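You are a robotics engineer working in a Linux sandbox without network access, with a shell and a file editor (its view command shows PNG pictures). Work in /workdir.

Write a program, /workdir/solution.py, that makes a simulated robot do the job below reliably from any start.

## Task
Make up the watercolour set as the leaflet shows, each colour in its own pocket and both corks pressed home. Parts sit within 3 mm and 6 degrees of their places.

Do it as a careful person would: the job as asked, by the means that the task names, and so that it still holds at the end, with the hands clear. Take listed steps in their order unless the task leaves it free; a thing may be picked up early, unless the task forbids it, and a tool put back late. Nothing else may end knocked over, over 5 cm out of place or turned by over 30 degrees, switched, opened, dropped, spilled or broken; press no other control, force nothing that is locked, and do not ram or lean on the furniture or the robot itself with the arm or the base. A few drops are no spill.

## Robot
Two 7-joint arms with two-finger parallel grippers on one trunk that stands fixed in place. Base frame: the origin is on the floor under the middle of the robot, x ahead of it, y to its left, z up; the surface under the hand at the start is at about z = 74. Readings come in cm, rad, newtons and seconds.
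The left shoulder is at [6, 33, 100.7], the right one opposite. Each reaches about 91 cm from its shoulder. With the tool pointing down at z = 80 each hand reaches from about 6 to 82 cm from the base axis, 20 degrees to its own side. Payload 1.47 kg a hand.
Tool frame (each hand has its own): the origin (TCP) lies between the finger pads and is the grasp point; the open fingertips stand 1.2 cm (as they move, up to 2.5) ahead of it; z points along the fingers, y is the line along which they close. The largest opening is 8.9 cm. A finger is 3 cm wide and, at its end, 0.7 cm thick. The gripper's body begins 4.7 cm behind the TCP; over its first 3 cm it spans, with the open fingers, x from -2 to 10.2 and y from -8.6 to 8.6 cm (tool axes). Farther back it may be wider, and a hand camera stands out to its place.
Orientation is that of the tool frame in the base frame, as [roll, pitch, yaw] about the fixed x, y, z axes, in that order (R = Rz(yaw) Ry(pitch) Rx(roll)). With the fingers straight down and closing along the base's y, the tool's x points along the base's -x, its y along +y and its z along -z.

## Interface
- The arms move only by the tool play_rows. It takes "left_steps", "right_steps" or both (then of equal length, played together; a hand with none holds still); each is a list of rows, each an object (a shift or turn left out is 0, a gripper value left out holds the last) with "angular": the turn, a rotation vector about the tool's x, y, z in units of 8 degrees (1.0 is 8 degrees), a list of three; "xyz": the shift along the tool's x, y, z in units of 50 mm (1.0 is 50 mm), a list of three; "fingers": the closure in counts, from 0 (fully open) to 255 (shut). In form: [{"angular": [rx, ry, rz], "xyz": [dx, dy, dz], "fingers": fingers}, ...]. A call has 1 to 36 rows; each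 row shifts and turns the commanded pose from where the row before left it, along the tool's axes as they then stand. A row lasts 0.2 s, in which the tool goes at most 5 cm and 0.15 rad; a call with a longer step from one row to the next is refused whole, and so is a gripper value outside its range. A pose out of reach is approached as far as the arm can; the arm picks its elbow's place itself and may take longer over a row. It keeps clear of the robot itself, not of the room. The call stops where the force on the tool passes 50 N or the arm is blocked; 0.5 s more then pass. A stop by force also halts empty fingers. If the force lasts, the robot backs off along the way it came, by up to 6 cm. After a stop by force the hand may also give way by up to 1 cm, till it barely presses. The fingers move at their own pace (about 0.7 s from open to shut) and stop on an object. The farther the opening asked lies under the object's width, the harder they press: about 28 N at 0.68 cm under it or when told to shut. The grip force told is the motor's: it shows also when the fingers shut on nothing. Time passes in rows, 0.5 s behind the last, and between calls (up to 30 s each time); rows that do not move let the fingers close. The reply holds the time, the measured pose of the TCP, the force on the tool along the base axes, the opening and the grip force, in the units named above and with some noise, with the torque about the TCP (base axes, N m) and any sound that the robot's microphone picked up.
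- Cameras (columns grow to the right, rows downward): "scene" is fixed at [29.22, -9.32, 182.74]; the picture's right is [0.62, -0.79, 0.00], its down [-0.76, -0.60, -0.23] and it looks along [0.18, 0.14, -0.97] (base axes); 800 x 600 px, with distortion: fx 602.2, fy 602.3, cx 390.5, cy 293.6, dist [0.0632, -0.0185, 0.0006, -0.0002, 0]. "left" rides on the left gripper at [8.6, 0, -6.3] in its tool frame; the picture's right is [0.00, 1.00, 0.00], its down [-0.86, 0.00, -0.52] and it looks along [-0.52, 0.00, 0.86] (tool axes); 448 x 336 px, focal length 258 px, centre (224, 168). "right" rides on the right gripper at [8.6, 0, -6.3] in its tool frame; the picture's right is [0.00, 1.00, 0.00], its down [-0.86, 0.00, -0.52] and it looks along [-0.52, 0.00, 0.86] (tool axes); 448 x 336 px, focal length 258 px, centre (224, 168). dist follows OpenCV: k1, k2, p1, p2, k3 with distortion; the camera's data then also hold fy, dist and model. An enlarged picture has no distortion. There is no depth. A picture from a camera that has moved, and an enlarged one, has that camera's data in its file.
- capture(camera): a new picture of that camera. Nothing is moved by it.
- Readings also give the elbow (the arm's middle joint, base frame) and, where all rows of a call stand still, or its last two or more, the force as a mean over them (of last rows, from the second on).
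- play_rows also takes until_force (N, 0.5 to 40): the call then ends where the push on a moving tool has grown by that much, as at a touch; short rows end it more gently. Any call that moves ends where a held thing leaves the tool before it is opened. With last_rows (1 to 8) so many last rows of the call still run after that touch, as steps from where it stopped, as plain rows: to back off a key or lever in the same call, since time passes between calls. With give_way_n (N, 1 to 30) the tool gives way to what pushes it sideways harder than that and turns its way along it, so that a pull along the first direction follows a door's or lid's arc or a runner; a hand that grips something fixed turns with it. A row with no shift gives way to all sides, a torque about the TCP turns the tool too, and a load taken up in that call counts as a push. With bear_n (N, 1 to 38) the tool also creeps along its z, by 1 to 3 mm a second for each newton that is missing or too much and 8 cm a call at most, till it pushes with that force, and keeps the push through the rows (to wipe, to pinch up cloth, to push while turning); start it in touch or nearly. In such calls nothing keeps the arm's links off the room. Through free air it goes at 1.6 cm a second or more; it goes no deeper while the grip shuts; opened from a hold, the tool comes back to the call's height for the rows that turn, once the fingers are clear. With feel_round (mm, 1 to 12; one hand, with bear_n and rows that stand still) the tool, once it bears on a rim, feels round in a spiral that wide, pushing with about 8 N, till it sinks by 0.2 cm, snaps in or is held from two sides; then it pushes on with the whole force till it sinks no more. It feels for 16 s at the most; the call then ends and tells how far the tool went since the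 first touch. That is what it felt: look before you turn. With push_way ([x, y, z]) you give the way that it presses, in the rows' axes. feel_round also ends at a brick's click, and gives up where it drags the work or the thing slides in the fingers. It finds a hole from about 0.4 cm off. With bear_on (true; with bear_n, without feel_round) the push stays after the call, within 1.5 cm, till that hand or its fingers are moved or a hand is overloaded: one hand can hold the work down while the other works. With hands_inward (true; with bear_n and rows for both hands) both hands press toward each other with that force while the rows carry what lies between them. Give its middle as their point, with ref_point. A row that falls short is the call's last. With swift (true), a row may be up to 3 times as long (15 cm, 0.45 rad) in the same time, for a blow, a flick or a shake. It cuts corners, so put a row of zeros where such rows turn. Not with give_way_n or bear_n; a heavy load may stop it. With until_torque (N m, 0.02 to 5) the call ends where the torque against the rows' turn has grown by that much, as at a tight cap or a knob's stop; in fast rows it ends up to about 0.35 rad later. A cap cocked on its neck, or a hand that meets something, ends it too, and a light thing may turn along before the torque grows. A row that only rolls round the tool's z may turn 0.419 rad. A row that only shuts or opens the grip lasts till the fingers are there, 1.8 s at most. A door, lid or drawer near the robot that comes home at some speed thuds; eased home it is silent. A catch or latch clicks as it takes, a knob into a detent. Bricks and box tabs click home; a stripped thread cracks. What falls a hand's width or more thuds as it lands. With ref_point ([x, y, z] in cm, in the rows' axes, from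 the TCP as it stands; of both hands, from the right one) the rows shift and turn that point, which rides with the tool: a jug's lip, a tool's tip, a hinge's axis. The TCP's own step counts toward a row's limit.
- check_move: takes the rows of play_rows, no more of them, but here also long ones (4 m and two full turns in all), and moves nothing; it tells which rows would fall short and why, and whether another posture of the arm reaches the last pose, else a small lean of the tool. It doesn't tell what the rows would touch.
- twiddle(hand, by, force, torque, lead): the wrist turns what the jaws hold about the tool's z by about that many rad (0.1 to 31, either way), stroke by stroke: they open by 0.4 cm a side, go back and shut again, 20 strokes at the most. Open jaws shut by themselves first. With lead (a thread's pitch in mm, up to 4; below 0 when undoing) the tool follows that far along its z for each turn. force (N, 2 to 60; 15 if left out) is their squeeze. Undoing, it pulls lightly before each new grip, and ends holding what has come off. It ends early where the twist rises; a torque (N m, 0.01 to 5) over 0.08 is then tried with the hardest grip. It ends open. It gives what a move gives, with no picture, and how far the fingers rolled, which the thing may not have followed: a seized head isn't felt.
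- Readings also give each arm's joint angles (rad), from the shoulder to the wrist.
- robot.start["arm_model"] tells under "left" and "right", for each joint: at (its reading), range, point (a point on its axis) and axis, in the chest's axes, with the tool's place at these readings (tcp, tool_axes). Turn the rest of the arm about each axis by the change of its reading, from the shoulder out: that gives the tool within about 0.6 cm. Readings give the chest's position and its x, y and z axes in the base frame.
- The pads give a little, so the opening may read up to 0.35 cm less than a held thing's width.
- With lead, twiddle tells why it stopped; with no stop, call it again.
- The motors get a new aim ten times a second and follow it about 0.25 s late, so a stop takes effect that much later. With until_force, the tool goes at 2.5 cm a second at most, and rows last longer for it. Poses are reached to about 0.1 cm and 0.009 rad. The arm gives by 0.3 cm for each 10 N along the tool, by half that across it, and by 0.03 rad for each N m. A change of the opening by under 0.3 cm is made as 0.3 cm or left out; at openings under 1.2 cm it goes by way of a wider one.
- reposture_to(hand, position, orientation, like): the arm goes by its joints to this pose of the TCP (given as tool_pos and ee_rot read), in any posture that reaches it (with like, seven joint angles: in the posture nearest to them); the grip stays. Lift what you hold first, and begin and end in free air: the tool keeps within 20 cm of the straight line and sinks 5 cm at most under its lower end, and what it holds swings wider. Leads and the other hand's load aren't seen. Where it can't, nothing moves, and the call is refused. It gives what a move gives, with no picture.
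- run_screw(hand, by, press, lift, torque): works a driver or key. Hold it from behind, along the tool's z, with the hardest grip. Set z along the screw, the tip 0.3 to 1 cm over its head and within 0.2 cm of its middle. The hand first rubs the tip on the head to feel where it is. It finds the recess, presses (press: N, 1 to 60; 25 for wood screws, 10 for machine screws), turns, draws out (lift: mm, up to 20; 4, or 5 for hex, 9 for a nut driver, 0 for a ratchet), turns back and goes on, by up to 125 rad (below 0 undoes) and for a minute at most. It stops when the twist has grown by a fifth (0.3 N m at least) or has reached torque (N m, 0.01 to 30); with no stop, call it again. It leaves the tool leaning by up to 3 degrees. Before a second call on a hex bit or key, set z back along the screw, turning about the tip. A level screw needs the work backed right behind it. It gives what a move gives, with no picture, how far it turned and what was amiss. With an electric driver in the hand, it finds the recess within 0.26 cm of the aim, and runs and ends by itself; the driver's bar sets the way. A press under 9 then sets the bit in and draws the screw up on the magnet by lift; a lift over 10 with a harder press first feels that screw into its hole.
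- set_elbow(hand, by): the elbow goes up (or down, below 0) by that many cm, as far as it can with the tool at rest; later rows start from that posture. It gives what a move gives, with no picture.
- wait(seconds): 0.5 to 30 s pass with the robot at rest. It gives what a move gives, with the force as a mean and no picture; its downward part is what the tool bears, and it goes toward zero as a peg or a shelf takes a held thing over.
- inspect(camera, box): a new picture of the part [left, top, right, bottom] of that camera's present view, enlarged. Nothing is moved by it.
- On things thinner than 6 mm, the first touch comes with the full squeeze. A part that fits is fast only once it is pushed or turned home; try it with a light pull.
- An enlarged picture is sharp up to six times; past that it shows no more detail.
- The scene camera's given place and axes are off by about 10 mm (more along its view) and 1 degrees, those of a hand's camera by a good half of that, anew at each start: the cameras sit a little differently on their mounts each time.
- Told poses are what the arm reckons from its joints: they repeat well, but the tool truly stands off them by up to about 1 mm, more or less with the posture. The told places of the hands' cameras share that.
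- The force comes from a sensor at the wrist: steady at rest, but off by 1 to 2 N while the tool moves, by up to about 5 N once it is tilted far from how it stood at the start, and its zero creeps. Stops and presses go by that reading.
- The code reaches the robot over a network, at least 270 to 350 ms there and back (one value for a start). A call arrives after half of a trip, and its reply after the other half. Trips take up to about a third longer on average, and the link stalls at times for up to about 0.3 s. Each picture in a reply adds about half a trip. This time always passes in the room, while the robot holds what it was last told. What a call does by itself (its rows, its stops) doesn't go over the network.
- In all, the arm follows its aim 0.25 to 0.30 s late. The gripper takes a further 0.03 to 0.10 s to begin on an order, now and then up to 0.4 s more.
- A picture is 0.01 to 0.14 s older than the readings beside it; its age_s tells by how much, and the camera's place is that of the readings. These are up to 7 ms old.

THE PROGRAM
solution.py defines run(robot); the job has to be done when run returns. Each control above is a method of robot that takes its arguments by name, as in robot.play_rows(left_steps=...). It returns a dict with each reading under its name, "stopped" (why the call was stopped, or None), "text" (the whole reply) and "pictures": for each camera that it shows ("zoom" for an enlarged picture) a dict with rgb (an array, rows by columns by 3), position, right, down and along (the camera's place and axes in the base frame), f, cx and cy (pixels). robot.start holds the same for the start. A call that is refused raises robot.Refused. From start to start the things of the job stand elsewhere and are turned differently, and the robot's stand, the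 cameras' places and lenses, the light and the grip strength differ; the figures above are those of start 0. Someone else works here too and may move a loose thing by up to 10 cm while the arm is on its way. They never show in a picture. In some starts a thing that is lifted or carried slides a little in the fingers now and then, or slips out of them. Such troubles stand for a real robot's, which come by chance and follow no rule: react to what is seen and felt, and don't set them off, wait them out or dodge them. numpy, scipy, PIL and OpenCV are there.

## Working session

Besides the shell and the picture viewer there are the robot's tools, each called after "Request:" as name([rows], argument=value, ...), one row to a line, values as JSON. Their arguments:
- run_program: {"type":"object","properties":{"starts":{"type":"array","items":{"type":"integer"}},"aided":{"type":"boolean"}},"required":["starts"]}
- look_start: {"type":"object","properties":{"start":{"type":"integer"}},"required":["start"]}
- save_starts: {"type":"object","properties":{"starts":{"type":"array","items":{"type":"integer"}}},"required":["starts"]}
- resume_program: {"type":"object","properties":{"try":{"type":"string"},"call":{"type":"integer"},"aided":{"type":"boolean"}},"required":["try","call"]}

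Start 0 reads:
t: 0.0
left_tool_pos: [36.26, 14.78, 109.01]
left_ee_rot: [-3.142, 0.002, -3.14]
left_contact_force: [0.0, 0.0, 0.0]
left_moment: [0.0, 0.0, 0.0]
left_opening: 8.88
left_grasp_force: 0.0
left_joint angles: [1.072, -0.468, -0.403, 2.093, -0.178, 1.484, -2.416]
left_elbow: [3.5, 41.81, 128.99]
right_tool_pos: [41.87, -26.17, 109.35]
right_ee_rot: [-3.141, 0.0, -3.14]
right_contact_force: [0.0, 0.0, 0.0]
right_moment: [0.0, 0.0, 0.0]
right_opening: 8.88
right_grasp_force: 0.1
right_joint angles: [1.56, -0.806, -0.878, 2.009, -0.593, 1.695, -2.361]
right_elbow: [9.89, -51.89, 123.41]
chest position: [-0.01, -0.01, 100.69]
chest axes: [[1.0, 0.0004, 0.0], [-0.0004, 1.0, 0.0], [0.0, 0.0, 1.0]]
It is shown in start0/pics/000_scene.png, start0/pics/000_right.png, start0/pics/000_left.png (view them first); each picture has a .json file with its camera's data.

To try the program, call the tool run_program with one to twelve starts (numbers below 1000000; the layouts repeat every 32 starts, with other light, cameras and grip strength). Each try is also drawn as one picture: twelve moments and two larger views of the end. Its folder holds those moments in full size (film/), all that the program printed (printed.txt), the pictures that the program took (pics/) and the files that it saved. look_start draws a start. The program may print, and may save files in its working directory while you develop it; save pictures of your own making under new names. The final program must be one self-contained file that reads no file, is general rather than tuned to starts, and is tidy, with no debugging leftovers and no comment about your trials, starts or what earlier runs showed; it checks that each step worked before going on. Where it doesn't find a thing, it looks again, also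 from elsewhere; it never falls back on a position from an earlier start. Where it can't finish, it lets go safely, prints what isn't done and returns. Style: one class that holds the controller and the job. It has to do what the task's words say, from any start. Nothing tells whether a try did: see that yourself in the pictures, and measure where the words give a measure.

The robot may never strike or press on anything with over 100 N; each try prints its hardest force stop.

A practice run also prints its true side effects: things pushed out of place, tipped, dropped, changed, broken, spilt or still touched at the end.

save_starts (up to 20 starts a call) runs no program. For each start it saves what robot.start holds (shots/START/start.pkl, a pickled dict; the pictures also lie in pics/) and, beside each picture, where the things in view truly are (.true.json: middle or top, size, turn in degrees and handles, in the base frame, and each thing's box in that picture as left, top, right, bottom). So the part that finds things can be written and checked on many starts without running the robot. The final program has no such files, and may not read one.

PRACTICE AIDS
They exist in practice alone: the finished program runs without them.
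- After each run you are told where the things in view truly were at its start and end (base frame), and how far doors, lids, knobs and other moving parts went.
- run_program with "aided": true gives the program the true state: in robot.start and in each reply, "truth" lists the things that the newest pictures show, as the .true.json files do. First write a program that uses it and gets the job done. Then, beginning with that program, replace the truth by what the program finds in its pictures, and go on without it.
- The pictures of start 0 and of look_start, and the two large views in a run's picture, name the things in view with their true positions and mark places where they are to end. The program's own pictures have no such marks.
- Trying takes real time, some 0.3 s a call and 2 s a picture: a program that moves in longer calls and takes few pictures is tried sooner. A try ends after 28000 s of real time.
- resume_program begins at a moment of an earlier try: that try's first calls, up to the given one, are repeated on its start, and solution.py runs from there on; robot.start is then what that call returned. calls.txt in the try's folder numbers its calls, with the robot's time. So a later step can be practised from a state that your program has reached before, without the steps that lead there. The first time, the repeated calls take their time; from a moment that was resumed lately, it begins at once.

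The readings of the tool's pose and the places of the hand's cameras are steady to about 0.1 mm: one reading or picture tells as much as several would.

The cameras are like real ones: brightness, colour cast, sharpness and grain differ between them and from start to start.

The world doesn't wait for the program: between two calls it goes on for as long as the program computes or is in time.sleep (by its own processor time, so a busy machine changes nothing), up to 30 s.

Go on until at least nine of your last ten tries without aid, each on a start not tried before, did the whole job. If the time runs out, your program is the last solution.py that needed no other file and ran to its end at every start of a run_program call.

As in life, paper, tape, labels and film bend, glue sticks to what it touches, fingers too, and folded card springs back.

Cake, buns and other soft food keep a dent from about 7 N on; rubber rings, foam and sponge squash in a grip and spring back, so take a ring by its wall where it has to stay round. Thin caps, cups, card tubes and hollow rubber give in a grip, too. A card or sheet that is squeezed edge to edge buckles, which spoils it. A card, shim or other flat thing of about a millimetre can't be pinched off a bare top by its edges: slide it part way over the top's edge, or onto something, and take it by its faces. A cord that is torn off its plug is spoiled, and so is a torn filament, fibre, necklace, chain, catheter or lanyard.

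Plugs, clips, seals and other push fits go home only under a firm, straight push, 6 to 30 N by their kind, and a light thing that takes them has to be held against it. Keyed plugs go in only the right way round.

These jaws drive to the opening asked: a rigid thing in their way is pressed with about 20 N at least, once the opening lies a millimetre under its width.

```bash
cd /workdir; ls -laR . | head -60; cat start0/pics/*.json; nproc; python3 -V
```

```text
.:
total 16
drwxr-xr-x  4 agent agent 4096 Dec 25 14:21 .
drwxr-xr-x 22 root  root  4096 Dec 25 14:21 ..
drwxr-xr-x  2 agent agent 4096 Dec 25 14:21 pics
drwxr-xr-x  3 agent agent 4096 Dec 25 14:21 start0

./pics:
total 8
drwxr-xr-x 2 agent agent 4096 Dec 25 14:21 .
drwxr-xr-x 4 agent agent 4096 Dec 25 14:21 ..

./start0:
total 12
drwxr-xr-x 3 agent agent 4096 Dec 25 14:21 .
drwxr-xr-x 4 agent agent 4096 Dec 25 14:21 ..
drwxr-xr-x 2 agent agent 4096 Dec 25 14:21 pics

./start0/pics:
total 1140
drwxr-xr-x 2 agent agent   4096 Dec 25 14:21 .
drwxr-xr-x 3 agent agent   4096 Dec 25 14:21 ..
-rw-r--r-- 1 agent agent    192 Jan  1  1970 000_left.json
-rw-r--r-- 1 agent agent 254527 Jan  1  1970 000_left.png
-rw-r--r-- 1 agent agent    191 Jan  1  1970 000_right.json
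-rw-r--r-- 1 agent agent 228713 Jan  1  1970 000_right.png
-rw-r--r-- 1 agent agent    275 Jan  1  1970 000_scene.json
-rw-r--r-- 1 agent agent 658902 Jan  1  1970 000_scene.png
{"position": [27.5, 14.82, 115.22], "right": [-0.0013, 1.0, 0.0016], "down": [0.8558, 0.0002, 0.5174], "along": [0.5174, 0.0021, -0.8558], "f": 258.2, "cx": 224.0, "cy": 168.0, "age_s": 0.022}{"position": [33.25, -26.22, 115.68], "right": [0.0, 1.0, 0.0028], "down": [0.8563, -0.0015, 0.5165], "along": [0.5165, 0.0023, -0.8563], "f": 258.2, "cx": 224.0, "cy": 168.0, "age_s": 0.024}{"position": [29.22, -9.32, 182.74], "right": [0.6175, -0.7866, 0.0], "down": [-0.7647, -0.6003, -0.2345], "along": [0.1844, 0.1448, -0.9721], "f": 602.2, "cx": 390.5, "cy": 293.6, "fy": 602.3, "dist": [0.0632, -0.0185, 0.0006, -0.0002, 0], "model": "radial", "age_s": 0.032}2
Python 3.13.15
```

View /workdir/start0/pics/000_scene.png

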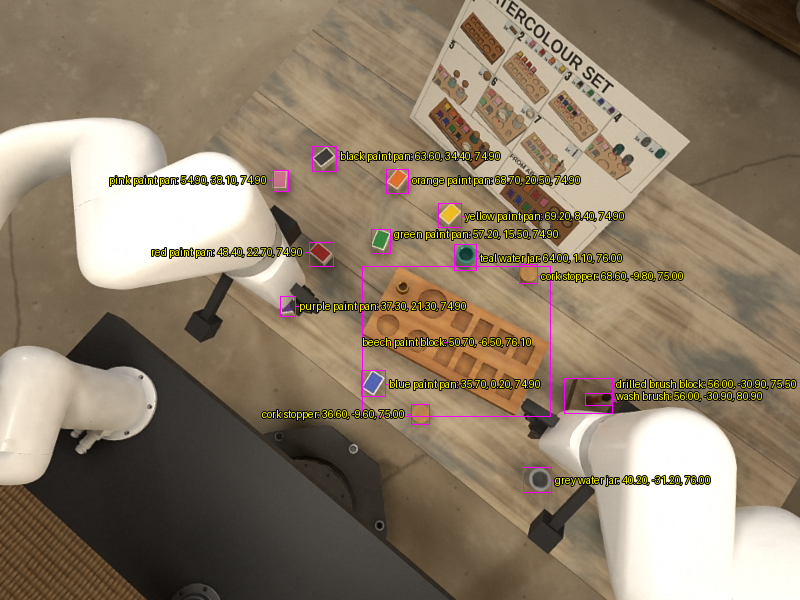

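View /workdir/start0/pics/000_right.png

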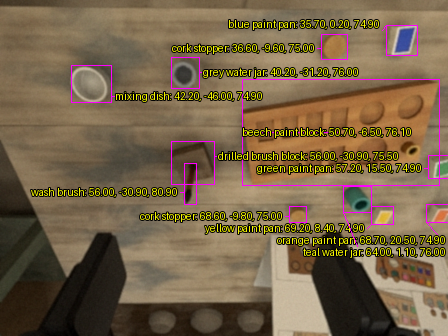

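View /workdir/start0/pics/000_left.png

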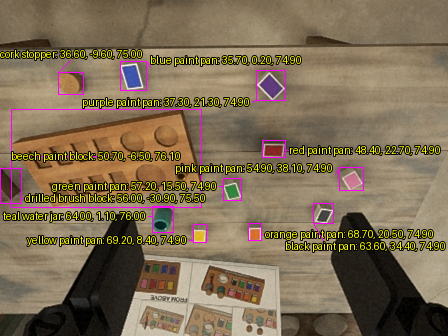

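Request:
save_starts(starts=[0,1,2,3,4,5,6,7,8,9,10,11,12,13,14,15])

```text
shots/0: start.pkl, pics/000_scene.true.json, pics/000_right.true.json, pics/000_left.true.json
shots/1: start.pkl, pics/000_scene.true.json, pics/000_right.true.json, pics/000_left.true.json
shots/2: start.pkl, pics/000_scene.true.json, pics/000_right.true.json, pics/000_left.true.json
shots/3: start.pkl, pics/000_scene.true.json, pics/000_right.true.json, pics/000_left.true.json
shots/4: start.pkl, pics/000_scene.true.json, pics/000_right.true.json, pics/000_left.true.json
shots/5: start.pkl, pics/000_scene.true.json, pics/000_right.true.json, pics/000_left.true.json
shots/6: start.pkl, pics/000_scene.true.json, pics/000_right.true.json, pics/000_left.true.json
shots/7: start.pkl, pics/000_scene.true.json, pics/000_right.true.json, pics/000_left.true.json
shots/8: start.pkl, pics/000_scene.true.json, pics/000_right.true.json, pics/000_left.true.json
shots/9: start.pkl, pics/000_scene.true.json, pics/000_right.true.json, pics/000_left.true.json
shots/10: start.pkl, pics/000_scene.true.json, pics/000_right.true.json, pics/000_left.true.json
shots/11: start.pkl, pics/000_scene.true.json, pics/000_right.true.json, pics/000_left.true.json
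shots/12: start.pkl, pics/000_scene.true.json, pics/000_right.true.json, pics/000_left.true.json
shots/13: start.pkl, pics/000_scene.true.json, pics/000_right.true.json, pics/000_left.true.json
shots/14: start.pkl, pics/000_scene.true.json, pics/000_right.true.json, pics/000_left.true.json
shots/15: start.pkl, pics/000_scene.true.json, pics/000_right.true.json, pics/000_left.true.json
```

```bash
cd /workdir; ls -R shots | head -40; cat shots/0/pics/*scene*.true.json; python3 -c "
import pickle
s=pickle.load(open('shots/0/start.pkl','rb'))
for k,v in s.items():
    if k!='pictures': print(k,v)
for k,v in s['pictures'].items(): print(k,{a:(b if a!='rgb' else b.shape) for a,b in v.items()})
"; pip list 2>/dev/null
```

```text
shots:
0
1
10
11
12
13
14
15
2
3
4
5
6
7
8
9

shots/0:
pics
start.pkl

shots/0/pics:
000_left.json
000_left.png
000_left.true.json
000_right.json
000_right.png
000_right.true.json
000_scene.json
000_scene.png
000_scene.true.json

shots/1:
pics
start.pkl

shots/1/pics:
000_left.json
000_left.png
{"time_s": 0.0, "things": [{"name": "beech paint block", "centre": [50.7, -6.5, 76.1], "size": [30.0, 14.0, 4.2], "yaw": 100.0, "tilt": 0, "foot_top_z": [74.0, 78.2], "box": [362, 266, 550, 416]}, {"name": "yellow paint pan", "centre": [69.2, 8.4, 74.9], "size": [2.6, 3.6, 1.8], "yaw": -95.0, "tilt": 0, "foot_top_z": [74.0, 75.8], "box": [438, 203, 461, 227]}, {"name": "orange paint pan", "centre": [68.7, 20.5, 74.9], "size": [2.6, 3.6, 1.8], "yaw": -88.0, "tilt": 0, "foot_top_z": [74.0, 75.8], "box": [386, 169, 408, 193]}, {"name": "red paint pan", "centre": [48.4, 22.7, 74.9], "size": [2.6, 3.6, 1.8], "yaw": -2.0, "tilt": 0, "foot_top_z": [74.0, 75.8], "box": [309, 242, 333, 266]}, {"name": "pink paint pan", "centre": [54.9, 38.1, 74.9], "size": [2.6, 3.6,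 1.8], "yaw": 128.0, "tilt": 0, "foot_top_z": [74.0, 75.8], "box": [273, 170, 288, 191]}, {"name": "purple paint pan", "centre": [37.3, 21.3, 74.9], "size": [2.6, 3.6, 1.8], "yaw": 136.0, "tilt": 0, "foot_top_z": [74.0, 75.8], "box": [280, 296, 295, 316]}, {"name": "blue paint pan", "centre": [35.7, 0.2, 74.9], "size": [2.6, 3.6, 1.8], "yaw": 96.0, "tilt": 0, "foot_top_z": [74.0, 75.8], "box": [361, 370, 385, 396]}, {"name": "green paint pan", "centre": [57.2, 15.5, 74.9], "size": [2.6, 3.6, 1.8], "yaw": 107.0, "tilt": 0, "foot_top_z": [74.0, 75.8], "box": [371, 229, 390, 253]}, {"name": "black paint pan", "centre": [63.6, 34.4, 74.9], "size": [2.6, 3.6, 1.8], "yaw": -101.0, "tilt": 0, "foot_top_z": [74.0, 75.8], "box": [312, 146, 336, 171]}, {"name": "teal water jar", "centre": [64.0, 1.1, 76.0], "size": [3.8, 3.8, 4.0], "yaw": 179.0, "tilt": 0, "foot_top_z": [74.0, 78.0], "box": [454, 244, 476, 270]}, {"name": "grey water jar", "centre": [40.2, -31.2, 76.0], "size": [3.8, 3.8, 4.0], "yaw": -14.0, "tilt": 0, "foot_top_z": [74.0, 78.0], "box": [523, 467, 551, 492]}, {"name": "mixing dish", "centre": [42.2, -46.0, 74.9], "size": [5.2, 5.2, 1.9], "yaw": 98.0, "tilt": 0, "foot_top_z": [74.0, 75.9]}, {"name": "wash brush", "centre": [56.0, -30.9, 80.9], "size": [1.3, 1.3, 12.6], "yaw": -73.0, "tilt": 0, "foot_top_z": [74.6, 87.2], "box": [585, 393, 612, 405]}, {"name": "cork stopper", "centre": [68.6, -9.8, 75.0], "size": [3.2, 3.2, 2.1], "yaw": 78.0, "tilt": 0, "foot_top_z": [74.0, 76.1], "box": [519, 264, 537, 283]}, {"name": "cork stopper", "centre": [36.6, -9.6, 75.0], "size": [3.2, 3.2, 2.1], "yaw": 64.0, "tilt": 0, "foot_top_z": [74.0, 76.1], "box": [411, 404, 429, 424]}, {"name": "drilled brush block", "centre": [56.0, -30.9, 75.5], "size": [6.0, 6.0, 3.0], "yaw": -73.0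, "tilt": 0, "foot_top_z": [74.0, 77.0], "box": [564, 378, 612, 413]}]}stopped None
text t: 0.0
left_tool_pos: [36.26, 14.78, 109.01]
left_ee_rot: [-3.142, 0.002, -3.14]
left_contact_force: [0.0, 0.0, 0.0]
left_moment: [0.0, 0.0, 0.0]
left_opening: 8.88
left_grasp_force: 0.0
left_joint angles: [1.072, -0.468, -0.403, 2.093, -0.178, 1.484, -2.416]
left_elbow: [3.5, 41.81, 128.99]
right_tool_pos: [41.87, -26.17, 109.35]
right_ee_rot: [-3.141, 0.0, -3.14]
right_contact_force: [0.0, 0.0, 0.0]
right_moment: [0.0, 0.0, 0.0]
right_opening: 8.88
right_grasp_force: 0.1
right_joint angles: [1.56, -0.806, -0.878, 2.009, -0.593, 1.695, -2.361]
right_elbow: [9.89, -51.89, 123.41]
chest position: [-0.01, -0.01, 100.69]
chest axes: [[1.0, 0.0004, 0.0], [-0.0004, 1.0, 0.0], [0.0, 0.0, 1.0]]
t 0.0
left_tool_pos [36.26, 14.78, 109.01]
left_ee_rot [-3.142, 0.002, -3.14]
left_contact_force [0.0, 0.0, 0.0]
left_moment [0.0, 0.0, 0.0]
left_opening 8.88
left_grasp_force 0.0
left_joint angles [1.072, -0.468, -0.403, 2.093, -0.178, 1.484, -2.416]
left_elbow [3.5, 41.81, 128.99]
right_tool_pos [41.87, -26.17, 109.35]
right_ee_rot [-3.141, 0.0, -3.14]
right_contact_force [0.0, 0.0, 0.0]
right_moment [0.0, 0.0, 0.0]
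right_opening 8.88
right_grasp_force 0.1
right_joint angles [1.56, -0.806, -0.878, 2.009, -0.593, 1.695, -2.361]
right_elbow [9.89, -51.89, 123.41]
chest position [-0.01, -0.01, 100.69]
chest axes [[1.0, 0.0004, 0.0], [-0.0004, 1.0, 0.0], [0.0, 0.0, 1.0]]
arm_model {'left': {'at': [1.07233, -0.46688, -0.40352, 2.09317, -0.17855, 1.48266, -2.41588], 'range': [[-3.05433, 3.05433], [-2.02458, 2.05949], [-3.05433, 3.05433], [-0.05236, 3.15905], [-3.05433, 3.05433], [-1.65806, 3.10669], [-3.05433, 3.05433]], 'point': [[6.0, 33.0, 0.0], [6.0, 33.0, 0.0], [-0.31, 44.58, 26.16], [3.57, 41.78, 28.34], [30.54, 19.78, 32.97], [30.54, 19.78, 32.97], [36.25, 14.74, 23.28]], 'axis': [[0.0, 0.0, -1.0], [0.8783, 0.4781, 0.0], [0.2152, -0.3954, -0.893], [0.6401, 0.7477, -0.1768], [-0.7465, 0.6597, 0.0867], [0.6622, 0.7494, 0.0002], [-0.0011, 0.0007, 1.0]], 'slides': [False, False, False, False, False, False, False], 'tcp': [36.26, 14.73, 8.3], 'tool_axes': [[-1.0, -0.0021, -0.0011], [-0.0021, 1.0, -0.0007], [0.0011, -0.0007, -1.0]]}, 'right': {'at': [1.56067, -0.80582, -0.87825, 2.008, -0.59341, 1.69437, -2.36091], 'range': [[-3.05433, 3.05433], [-2.02458, 2.05949], [-3.05433, 3.05433], [-0.05236, 3.15905], [-3.05433, 3.05433], [-1.65806, 3.10669], [-3.05433, 3.05433]], 'point': [[6.0, -33.0, 0.0], [6.0, -33.0, 0.0], [5.79, -54.13, 20.29], [9.85, -51.85, 22.71], [36.46, -31.55, 33.33], [36.46, -31.55, 33.33], [41.86, -26.19, 23.63]], 'axis': [[0.0, 0.0, 1.0], [-0.9999, 0.0101, 0.0], [-0.0073, -0.7213, 0.6926], [-0.633, 0.5394, 0.5552], [0.7043, 0.699, 0.124], [-0.7044, 0.7098, 0.0004], [0.0001, 0.0008, -1.0]], 'slides': [False, False, False, False, False, False, False], 'tcp': [41.86, -26.18, 8.65], 'tool_axes': [[-1.0, -0.0009, -0.0001], [-0.0009, 1.0, 0.0008], [0.0001, 0.0008, -1.0]]}}
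scene {'position': array([ 29.22,  -9.32, 182.74]), 'right': array([ 0.6175, -0.7866,  0.    ]), 'down': array([-0.7647, -0.6003, -0.2345]), 'along': array([ 0.1844,  0.1448, -0.9721]), 'f': 602.2, 'cx': 390.5, 'cy': 293.6, 'fy': 602.3, 'dist': array([ 0.0632, -0.0185,  0.0006, -0.0002,  0.    ]), 'model': 'radial', 'age_s': 0.032, 'rgb': (600, 800, 3)}
right {'position': array([ 33.25, -26.22, 115.68]), 'right': array([0.    , 1.    , 0.0028]), 'down': array([ 0.8563, -0.0015,  0.5165]), 'along': array([ 0.5165,  0.0023, -0.8563]), 'f': 258.2, 'cx': 224.0, 'cy': 168.0, 'age_s': 0.024, 'rgb': (336, 448, 3)}
left {'position': array([ 27.5 ,  14.82, 115.22]), 'right': array([-0.0013,  1.    ,  0.0016]), 'down': array([8.558e-01, 2.000e-04, 5.174e-01]), 'along': array([ 0.5174,  0.0021, -0.8558]), 'f': 258.2, 'cx': 224.0, 'cy': 168.0, 'age_s': 0.022, 'rgb': (336, 448, 3)}
```

```bash
cd /workdir; python3 -c "
import cv2,numpy as np
for g in range(4):
    ims=[cv2.imread(f'shots/{i}/pics/000_scene.png') for i in range(4*g,4*g+4)]
    cv2.imwrite(f'pics/m{g}.png',np.vstack([np.hstack(ims[:2]),np.hstack(ims[2:])]))
"; python3 -c "
import numpy,scipy,cv2,PIL;print(numpy.__version__,scipy.__version__,cv2.__version__,PIL.__version__)"; python3 -c "import matplotlib" ; python3 -c "import sklearn"; python3 -c "import torch"; which gcc; free -g
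```

```text
2.3.5 1.16.1 4.12.0 12.3.0
               total        used        free      shared  buff/cache   available
Mem:               3           0           3           0           0           3
Swap:              0           0           0Traceback (most recent call last):
  File "<string>", line 1, in <module>
    import matplotlib
ModuleNotFoundError: No module named 'matplotlib'
Traceback (most recent call last):
  File "<string>", line 1, in <module>
    import sklearn
ModuleNotFoundError: No module named 'sklearn'
Traceback (most recent call last):
  File "<string>", line 1, in <module>
    import torch
ModuleNotFoundError: No module named 'torch'
which: no gcc in (/usr/local/sbin:/usr/local/bin:/usr/sbin:/usr/bin:/sbin:/bin)
```

View /workdir/pics/m0.png

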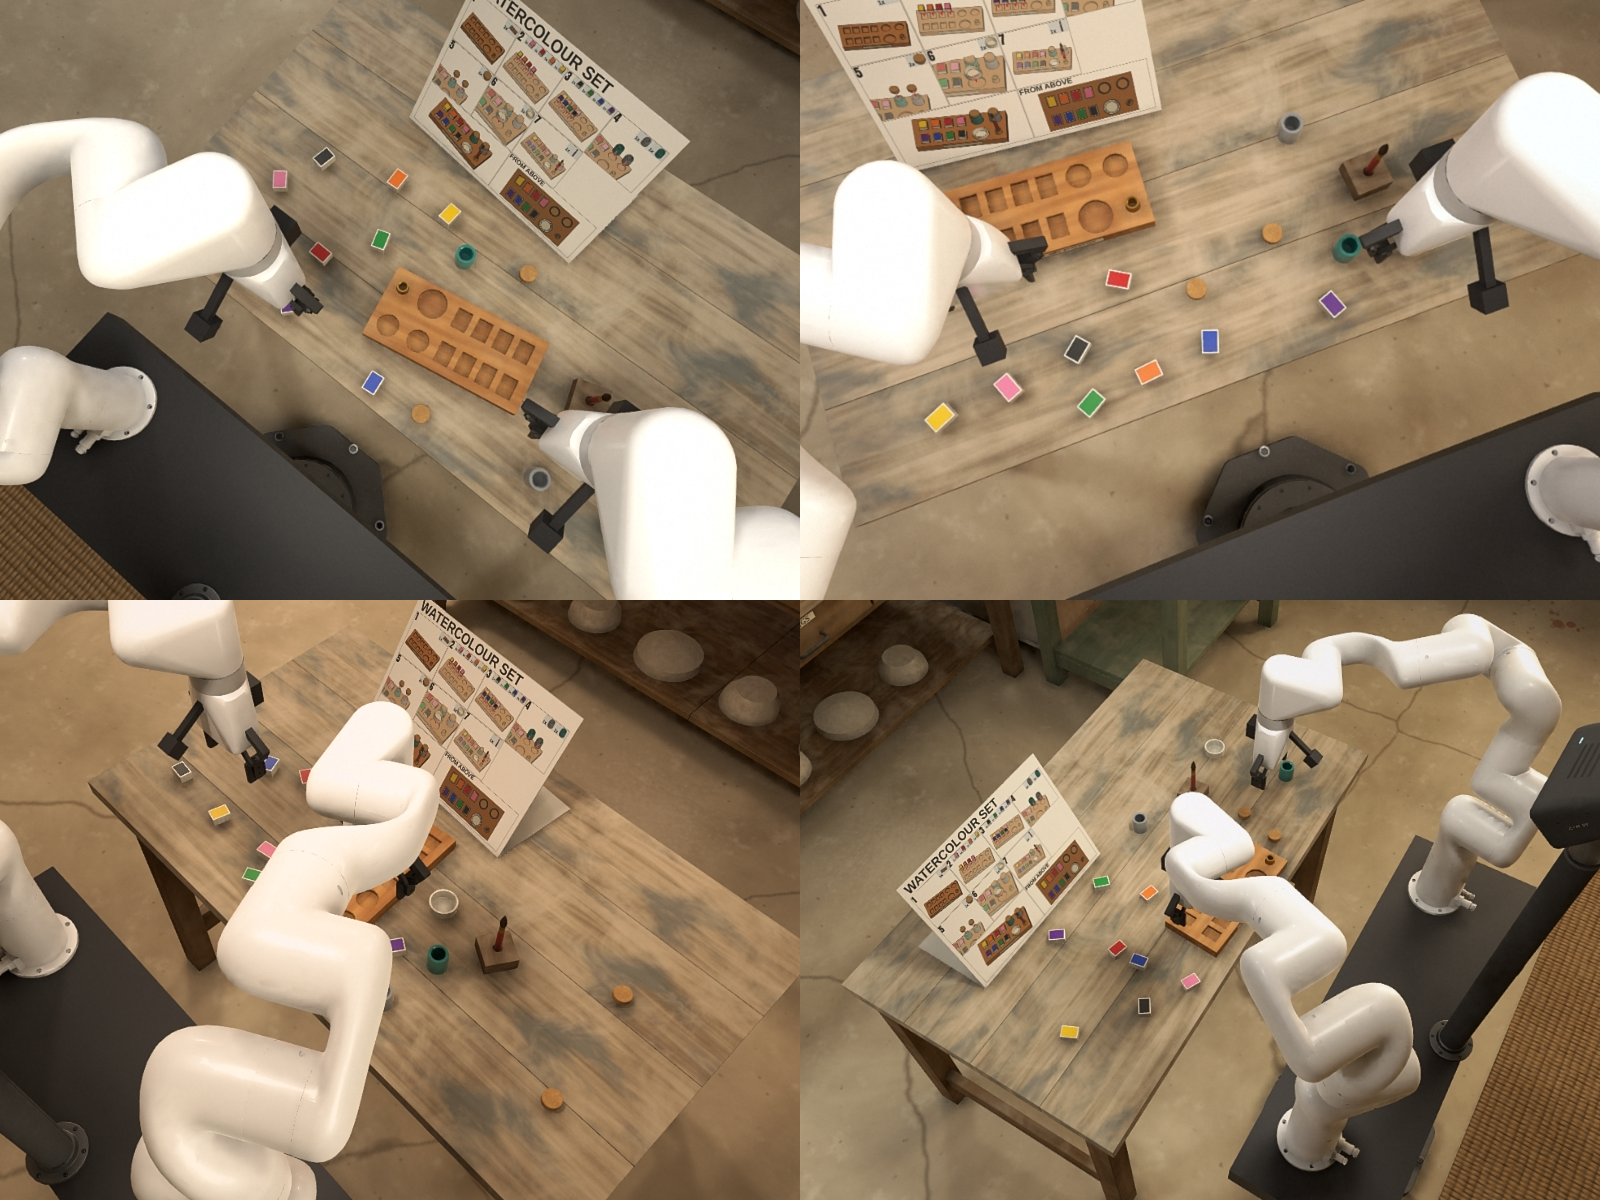

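View /workdir/pics/m1.png

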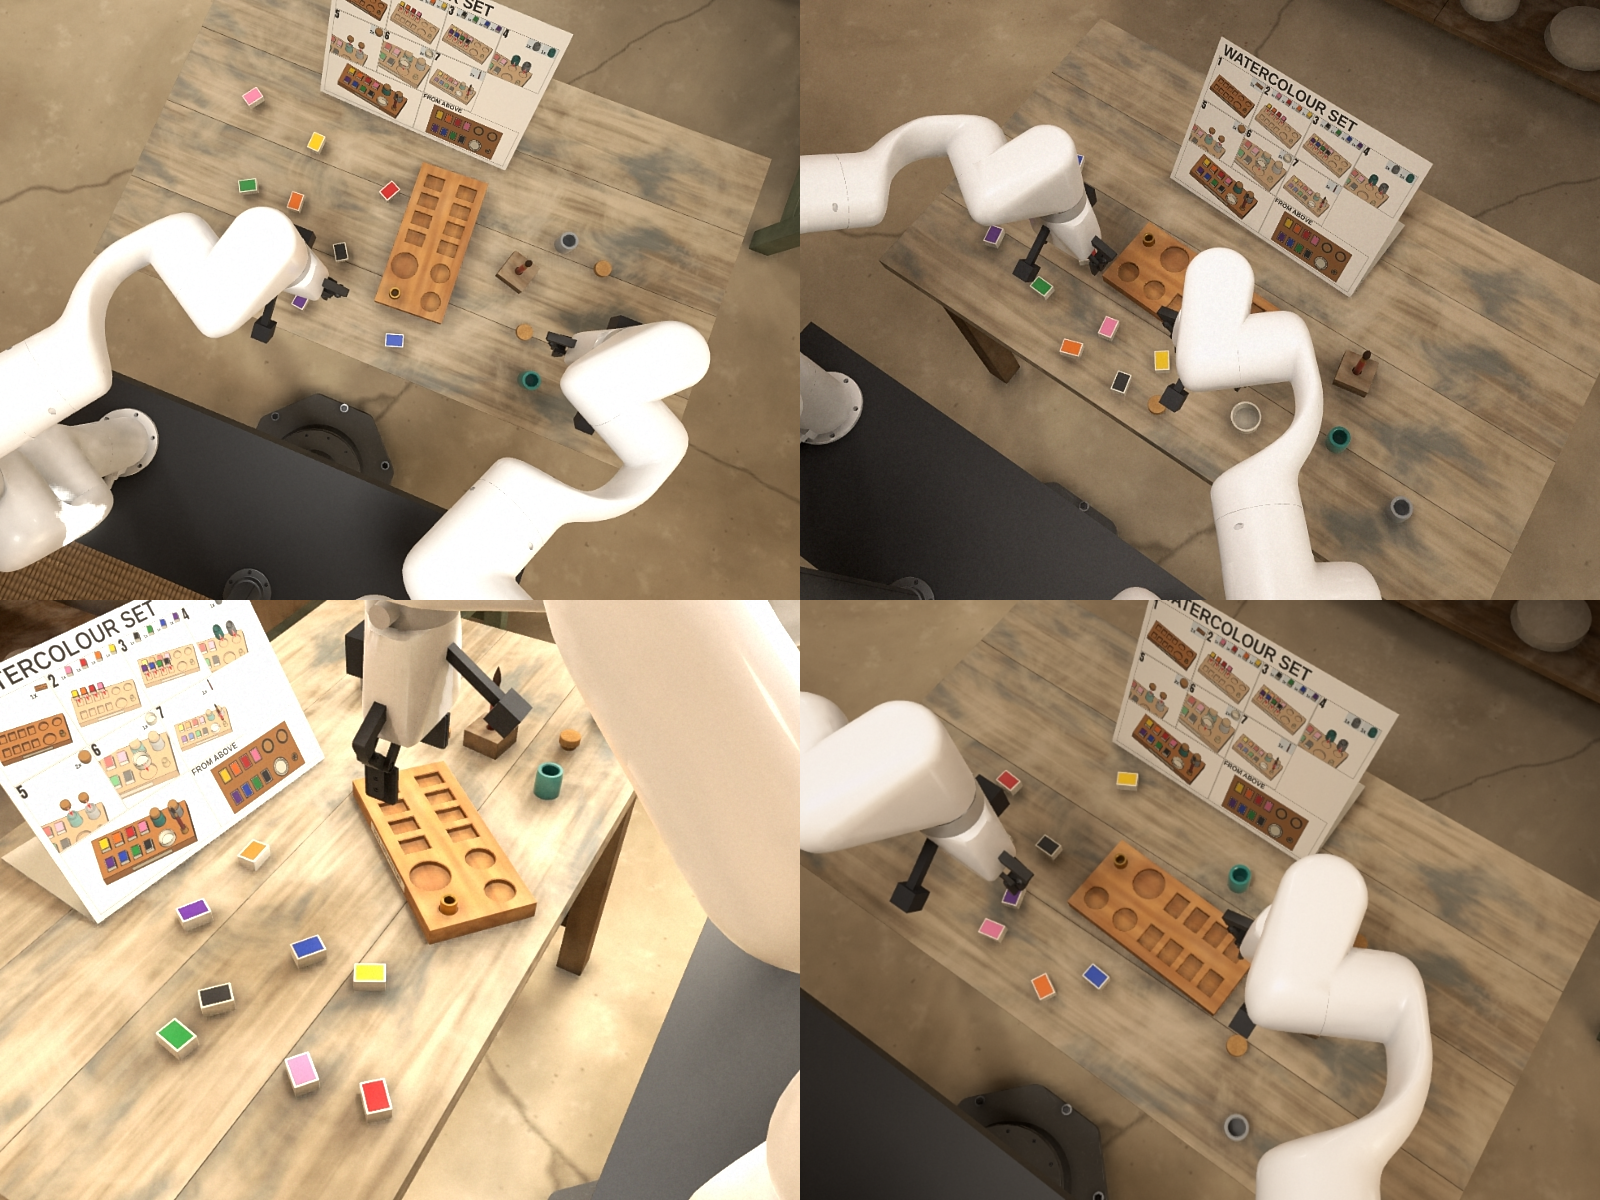

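```bash
cd /workdir; cat > solution.py <<'E'
def run(robot):
    for box in ([0,0,400,300],[0,130,330,380],[180,100,330,230],[0,30,160,150],[130,0,290,120],[0,130,160,250],[90,90,250,210],[70,180,230,300]):
        r=robot.inspect(camera="scene",box=box)
        print({k:(v if k!='rgb' else v.shape) for k,v in r['pictures']['zoom'].items()}, r['t'] if 't' in r else r.keys())
    r=robot.inspect(camera="left",box=[100,100,250,220])
    print({k:(v if k!='rgb' else v.shape) for k,v in r['pictures']['zoom'].items()})
    print(r['text'])
    r=robot.capture(camera="left")
    print(r['text'], r.keys())
    r=robot.play_rows(left_steps=[{"xyz":[0,0,0.2]}])
    print(r['text'], r.keys(), r['pictures'].keys())
    print([a for a in dir(robot)])
E
```

```text
(no output)
```

Request:
run_program(starts=[6])

```text
start 6: the program ran to its end; ended at 6 s after 11 calls; force stops 0; side effects: none; picture: runs/002_start6/film.png
truly, at the start (base frame, cm): beech paint block middle [50.6, -11.3, 76.1], turned 140.0 degrees; yellow paint pan middle [46.9, 12.1, 74.9], turned -60.0 degrees; orange paint pan middle [70.4, 2.5, 74.9], turned -177.0 degrees; red paint pan middle [38.4, 25.1, 74.9], turned -136.0 degrees; pink paint pan middle [46.4, 26.3, 74.9], turned 52.0 degrees; purple paint pan middle [70.3, 14.7, 74.9], turned -29.0 degrees; blue paint pan middle [55.1, 12.5, 74.9], turned -34.0 degrees; green paint pan middle [60.3, 29.5, 74.9], turned 80.0 degrees; black paint pan middle [59.9, 23.4, 74.9], turned -42.0 degrees; teal water jar middle [42.8, -30.3, 76.0], turned -13.0 degrees; grey water jar middle [78.7, -40.9, 76.0], turned -46.0 degrees; mixing dish middle [41.5, -53.2, 74.9], turned -112.0 degrees; wash brush middle [54.9, -36.8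, 80.9], turned -98.0 degrees; cork stopper middle [61.9, -33.7, 75.0], turned 81.0 degrees; cork stopper middle [44.1, -42.2, 75.0], turned -127.0 degrees; drilled brush block middle [54.9, -36.8, 75.5], turned -98.0 degrees
truly, at the end (base frame, cm): beech paint block middle [50.6, -11.3, 76.1], turned 140.0 degrees; yellow paint pan middle [46.9, 12.1, 74.9], turned -60.0 degrees; orange paint pan middle [70.4, 2.5, 74.9], turned -177.0 degrees; red paint pan middle [38.4, 25.1, 74.9], turned -136.0 degrees; pink paint pan middle [46.4, 26.3, 74.9], turned 52.0 degrees; purple paint pan middle [70.3, 14.7, 74.9], turned -29.0 degrees; blue paint pan middle [55.1, 12.5, 74.9], turned -34.0 degrees; green paint pan middle [60.3, 29.5, 74.9], turned 80.0 degrees; black paint pan middle [59.9, 23.4, 74.9], turned -42.0 degrees; teal water jar middle [42.8, -30.3, 76.0], turned -13.0 degrees; grey water jar middle [78.7, -40.9, 76.0], turned -46.0 degrees; mixing dish middle [41.5, -53.2, 74.9], turned -112.0 degrees; wash brush middle [54.9, -36.8, 80.9], turned -98.0 degrees; cork stopper middle [61.9, -33.7, 75.0], turned 81.0 degrees; cork stopper middle [44.1, -42.2, 75.0], turned -127.0 degrees; drilled brush block middle [54.9, -36.8, 75.5], turned -98.0 degrees
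'cy': 1019.0, 'age_s': 0.038, 'rgb': (602, 800, 3)} dict_keys(['stopped', 'text', '5.03 times; it has an f, cx and cy of its own', 'pictures'])
{'position': array([ 17.22,  60.9 , 148.39]), 'right': array([-0.8717, -0.49  ,  0.    ]), 'down': array([-0.3493,  0.6214, -0.7013]), 'along': array([ 0.3436, -0.6114, -0.7128]), 'f': 4043.2, 'cx': 1600.5, 'cy': 569.3, 'age_s': 0.022, 'rgb': (602, 800, 3)} dict_keys(['stopped', 'text', '5.03 times; it has an f, cx and cy of its own', 'pictures'])
{'position': array([ 37.27,   6.05, 108.33]), 'right': array([-0.003 ,  1.    , -0.0049]), 'down': array([0.8552, 0.0051, 0.5183]), 'along': array([ 0.5183, -0.0026, -0.8552]), 'f': 723.0, 'cx': 361.2, 'cy': 190.4, 'age_s': 0.036, 'rgb': (336, 448, 3)}
2.80 times; it has an f, cx and cy of its own
taken dict_keys(['stopped', 'text', 'taken', 'pictures'])
t: 5.7
left_tool_pos: [45.93, 6.17, 101.12]
left_ee_rot: [-3.136, 0.002, -3.138]
left_contact_force: [-0.4, 0.0, -0.1]
left_moment: [0.01, -0.06, 0.0]
left_opening: 8.88
left_grasp_force: 0.0
left_joint angles: [0.51, 0.01, 0.082, 1.902, 0.002, 1.225, -2.548]
left_elbow: [10.6, 29.91, 129.92]
right_tool_pos: [36.67, -28.16, 108.14]
right_ee_rot: [-3.14, -0.002, -3.138]
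right_contact_force: [-0.1, -0.1, 0.0]
right_moment: [0.01, -0.01, 0.0]
right_opening: 8.88
right_grasp_force: 0.0
right_joint angles: [1.25, -0.843, -0.682, 2.196, -0.492, 1.653, -2.435]
right_elbow: [3.1, -52.2, 123.19]
left joints allow a turn about the tool's z of: [0.349, -5.585]
chest position: [-0.01, 0.02, 100.71]
chest axes: [[1.0, 0.0, 0.0], [0.0, 1.0, 0.0], [0.0, 0.0, 1.0]] dict_keys(['stopped', 'text', 't', 'left_tool_pos', 'left_ee_rot', 'left_contact_force', 'left_moment', 'left_opening', 'left_grasp_force', 'left_joint angles', 'left_elbow', 'right_tool_pos', 'right_ee_rot', 'right_contact_force', 'right_moment', 'right_opening', 'right_grasp_force', 'right_joint angles', 'right_elbow', "left joints allow a turn about the tool's z of", 'chest position', 'chest axes', 'pictures']) dict_keys([])
['Refused', '__class__', '__delattr__', '__dict__', '__dir__', '__doc__', '__eq__', '__firstlineno__', '__format__', '__ge__', '__getattr__', '__getattribute__', '__getstate__', '__gt__', '__hash__', '__init__', '__init_subclass__', '__le__', '__lt__', '__module__', '__ne__', '__new__', '__reduce__', '__reduce_ex__', '__repr__', '__setattr__', '__sizeof__', '__static_attributes__', '__str__', '__subclasshook__', '__weakref__', '_answer', '_n', 'start']
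```

Request:
save_starts(starts=[16,17,18,19,20,21,22,23,24,25,26,27,28,29,30,31])

```text
shots/16: start.pkl, pics/000_scene.true.json, pics/000_right.true.json, pics/000_left.true.json
shots/17: start.pkl, pics/000_scene.true.json, pics/000_right.true.json, pics/000_left.true.json
shots/18: start.pkl, pics/000_scene.true.json, pics/000_right.true.json, pics/000_left.true.json
shots/19: start.pkl, pics/000_scene.true.json, pics/000_right.true.json, pics/000_left.true.json
shots/20: start.pkl, pics/000_scene.true.json, pics/000_right.true.json, pics/000_left.true.json
shots/21: start.pkl, pics/000_scene.true.json, pics/000_right.true.json, pics/000_left.true.json
shots/22: start.pkl, pics/000_scene.true.json, pics/000_right.true.json, pics/000_left.true.json
shots/23: start.pkl, pics/000_scene.true.json, pics/000_right.true.json, pics/000_left.true.json
shots/24: start.pkl, pics/000_scene.true.json, pics/000_right.true.json, pics/000_left.true.json
shots/25: start.pkl, pics/000_scene.true.json, pics/000_right.true.json, pics/000_left.true.json
shots/26: start.pkl, pics/000_scene.true.json, pics/000_right.true.json, pics/000_left.true.json
shots/27: start.pkl, pics/000_scene.true.json, pics/000_right.true.json, pics/000_left.true.json
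shots/28: start.pkl, pics/000_scene.true.json, pics/000_right.true.json, pics/000_left.true.json
shots/29: start.pkl, pics/000_scene.true.json, pics/000_right.true.json, pics/000_left.true.json
shots/30: start.pkl, pics/000_scene.true.json, pics/000_right.true.json, pics/000_left.true.json
shots/31: start.pkl, pics/000_scene.true.json, pics/000_right.true.json, pics/000_left.true.json
```

```bash
cd /workdir; ls -R runs/002_start6 | head -50; cat runs/002_start6/calls.txt; python3 -c "
import cv2,numpy as np,glob
f=sorted(glob.glob('runs/002_start6/pics/*zoom*.png'));print(f)
ims=[cv2.resize(cv2.imread(x),(800,600)) for x in f]
cv2.imwrite('pics/a.png',np.vstack([np.hstack(ims[3:5]),np.hstack([ims[2],ims[5]])]))
cv2.imwrite('pics/b.png',np.vstack([np.hstack(ims[6:8]),np.hstack([ims[0],ims[8]])]))
"
```

```text
runs/002_start6:
calls.txt
film
film.png
pics
printed.txt
solution.py

runs/002_start6/film:
00_0s.png
01_0s.png
02_0s.png
03_6s.png
04_6s.png
05_6s.png
06_6s.png
07_6s.png
08_6s.png
09_6s.png
10_6s.png
11_6s.png

runs/002_start6/pics:
000_left.json
000_left.png
000_right.json
000_right.png
000_scene.json
000_scene.png
001_zoom.json
001_zoom.png
002_zoom.json
002_zoom.png
003_zoom.json
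003_zoom.png
004_zoom.json
004_zoom.png
005_zoom.json
005_zoom.png
006_zoom.json
006_zoom.png
007_zoom.json
007_zoom.png
008_zoom.json
008_zoom.png
009_zoom.json
009_zoom.png
010_left.json
010_left.png
1 0.2 s inspect
2 0.7 s inspect
3 1.1 s inspect
4 1.6 s inspect
5 2.1 s inspect
6 2.6 s inspect
7 3.1 s inspect
8 3.5 s inspect
9 4.0 s inspect
10 4.5 s capture
11 5.7 s play_rows
['runs/002_start6/pics/001_zoom.png', 'runs/002_start6/pics/002_zoom.png', 'runs/002_start6/pics/003_zoom.png', 'runs/002_start6/pics/004_zoom.png', 'runs/002_start6/pics/005_zoom.png', 'runs/002_start6/pics/006_zoom.png', 'runs/002_start6/pics/007_zoom.png', 'runs/002_start6/pics/008_zoom.png', 'runs/002_start6/pics/009_zoom.png']
```

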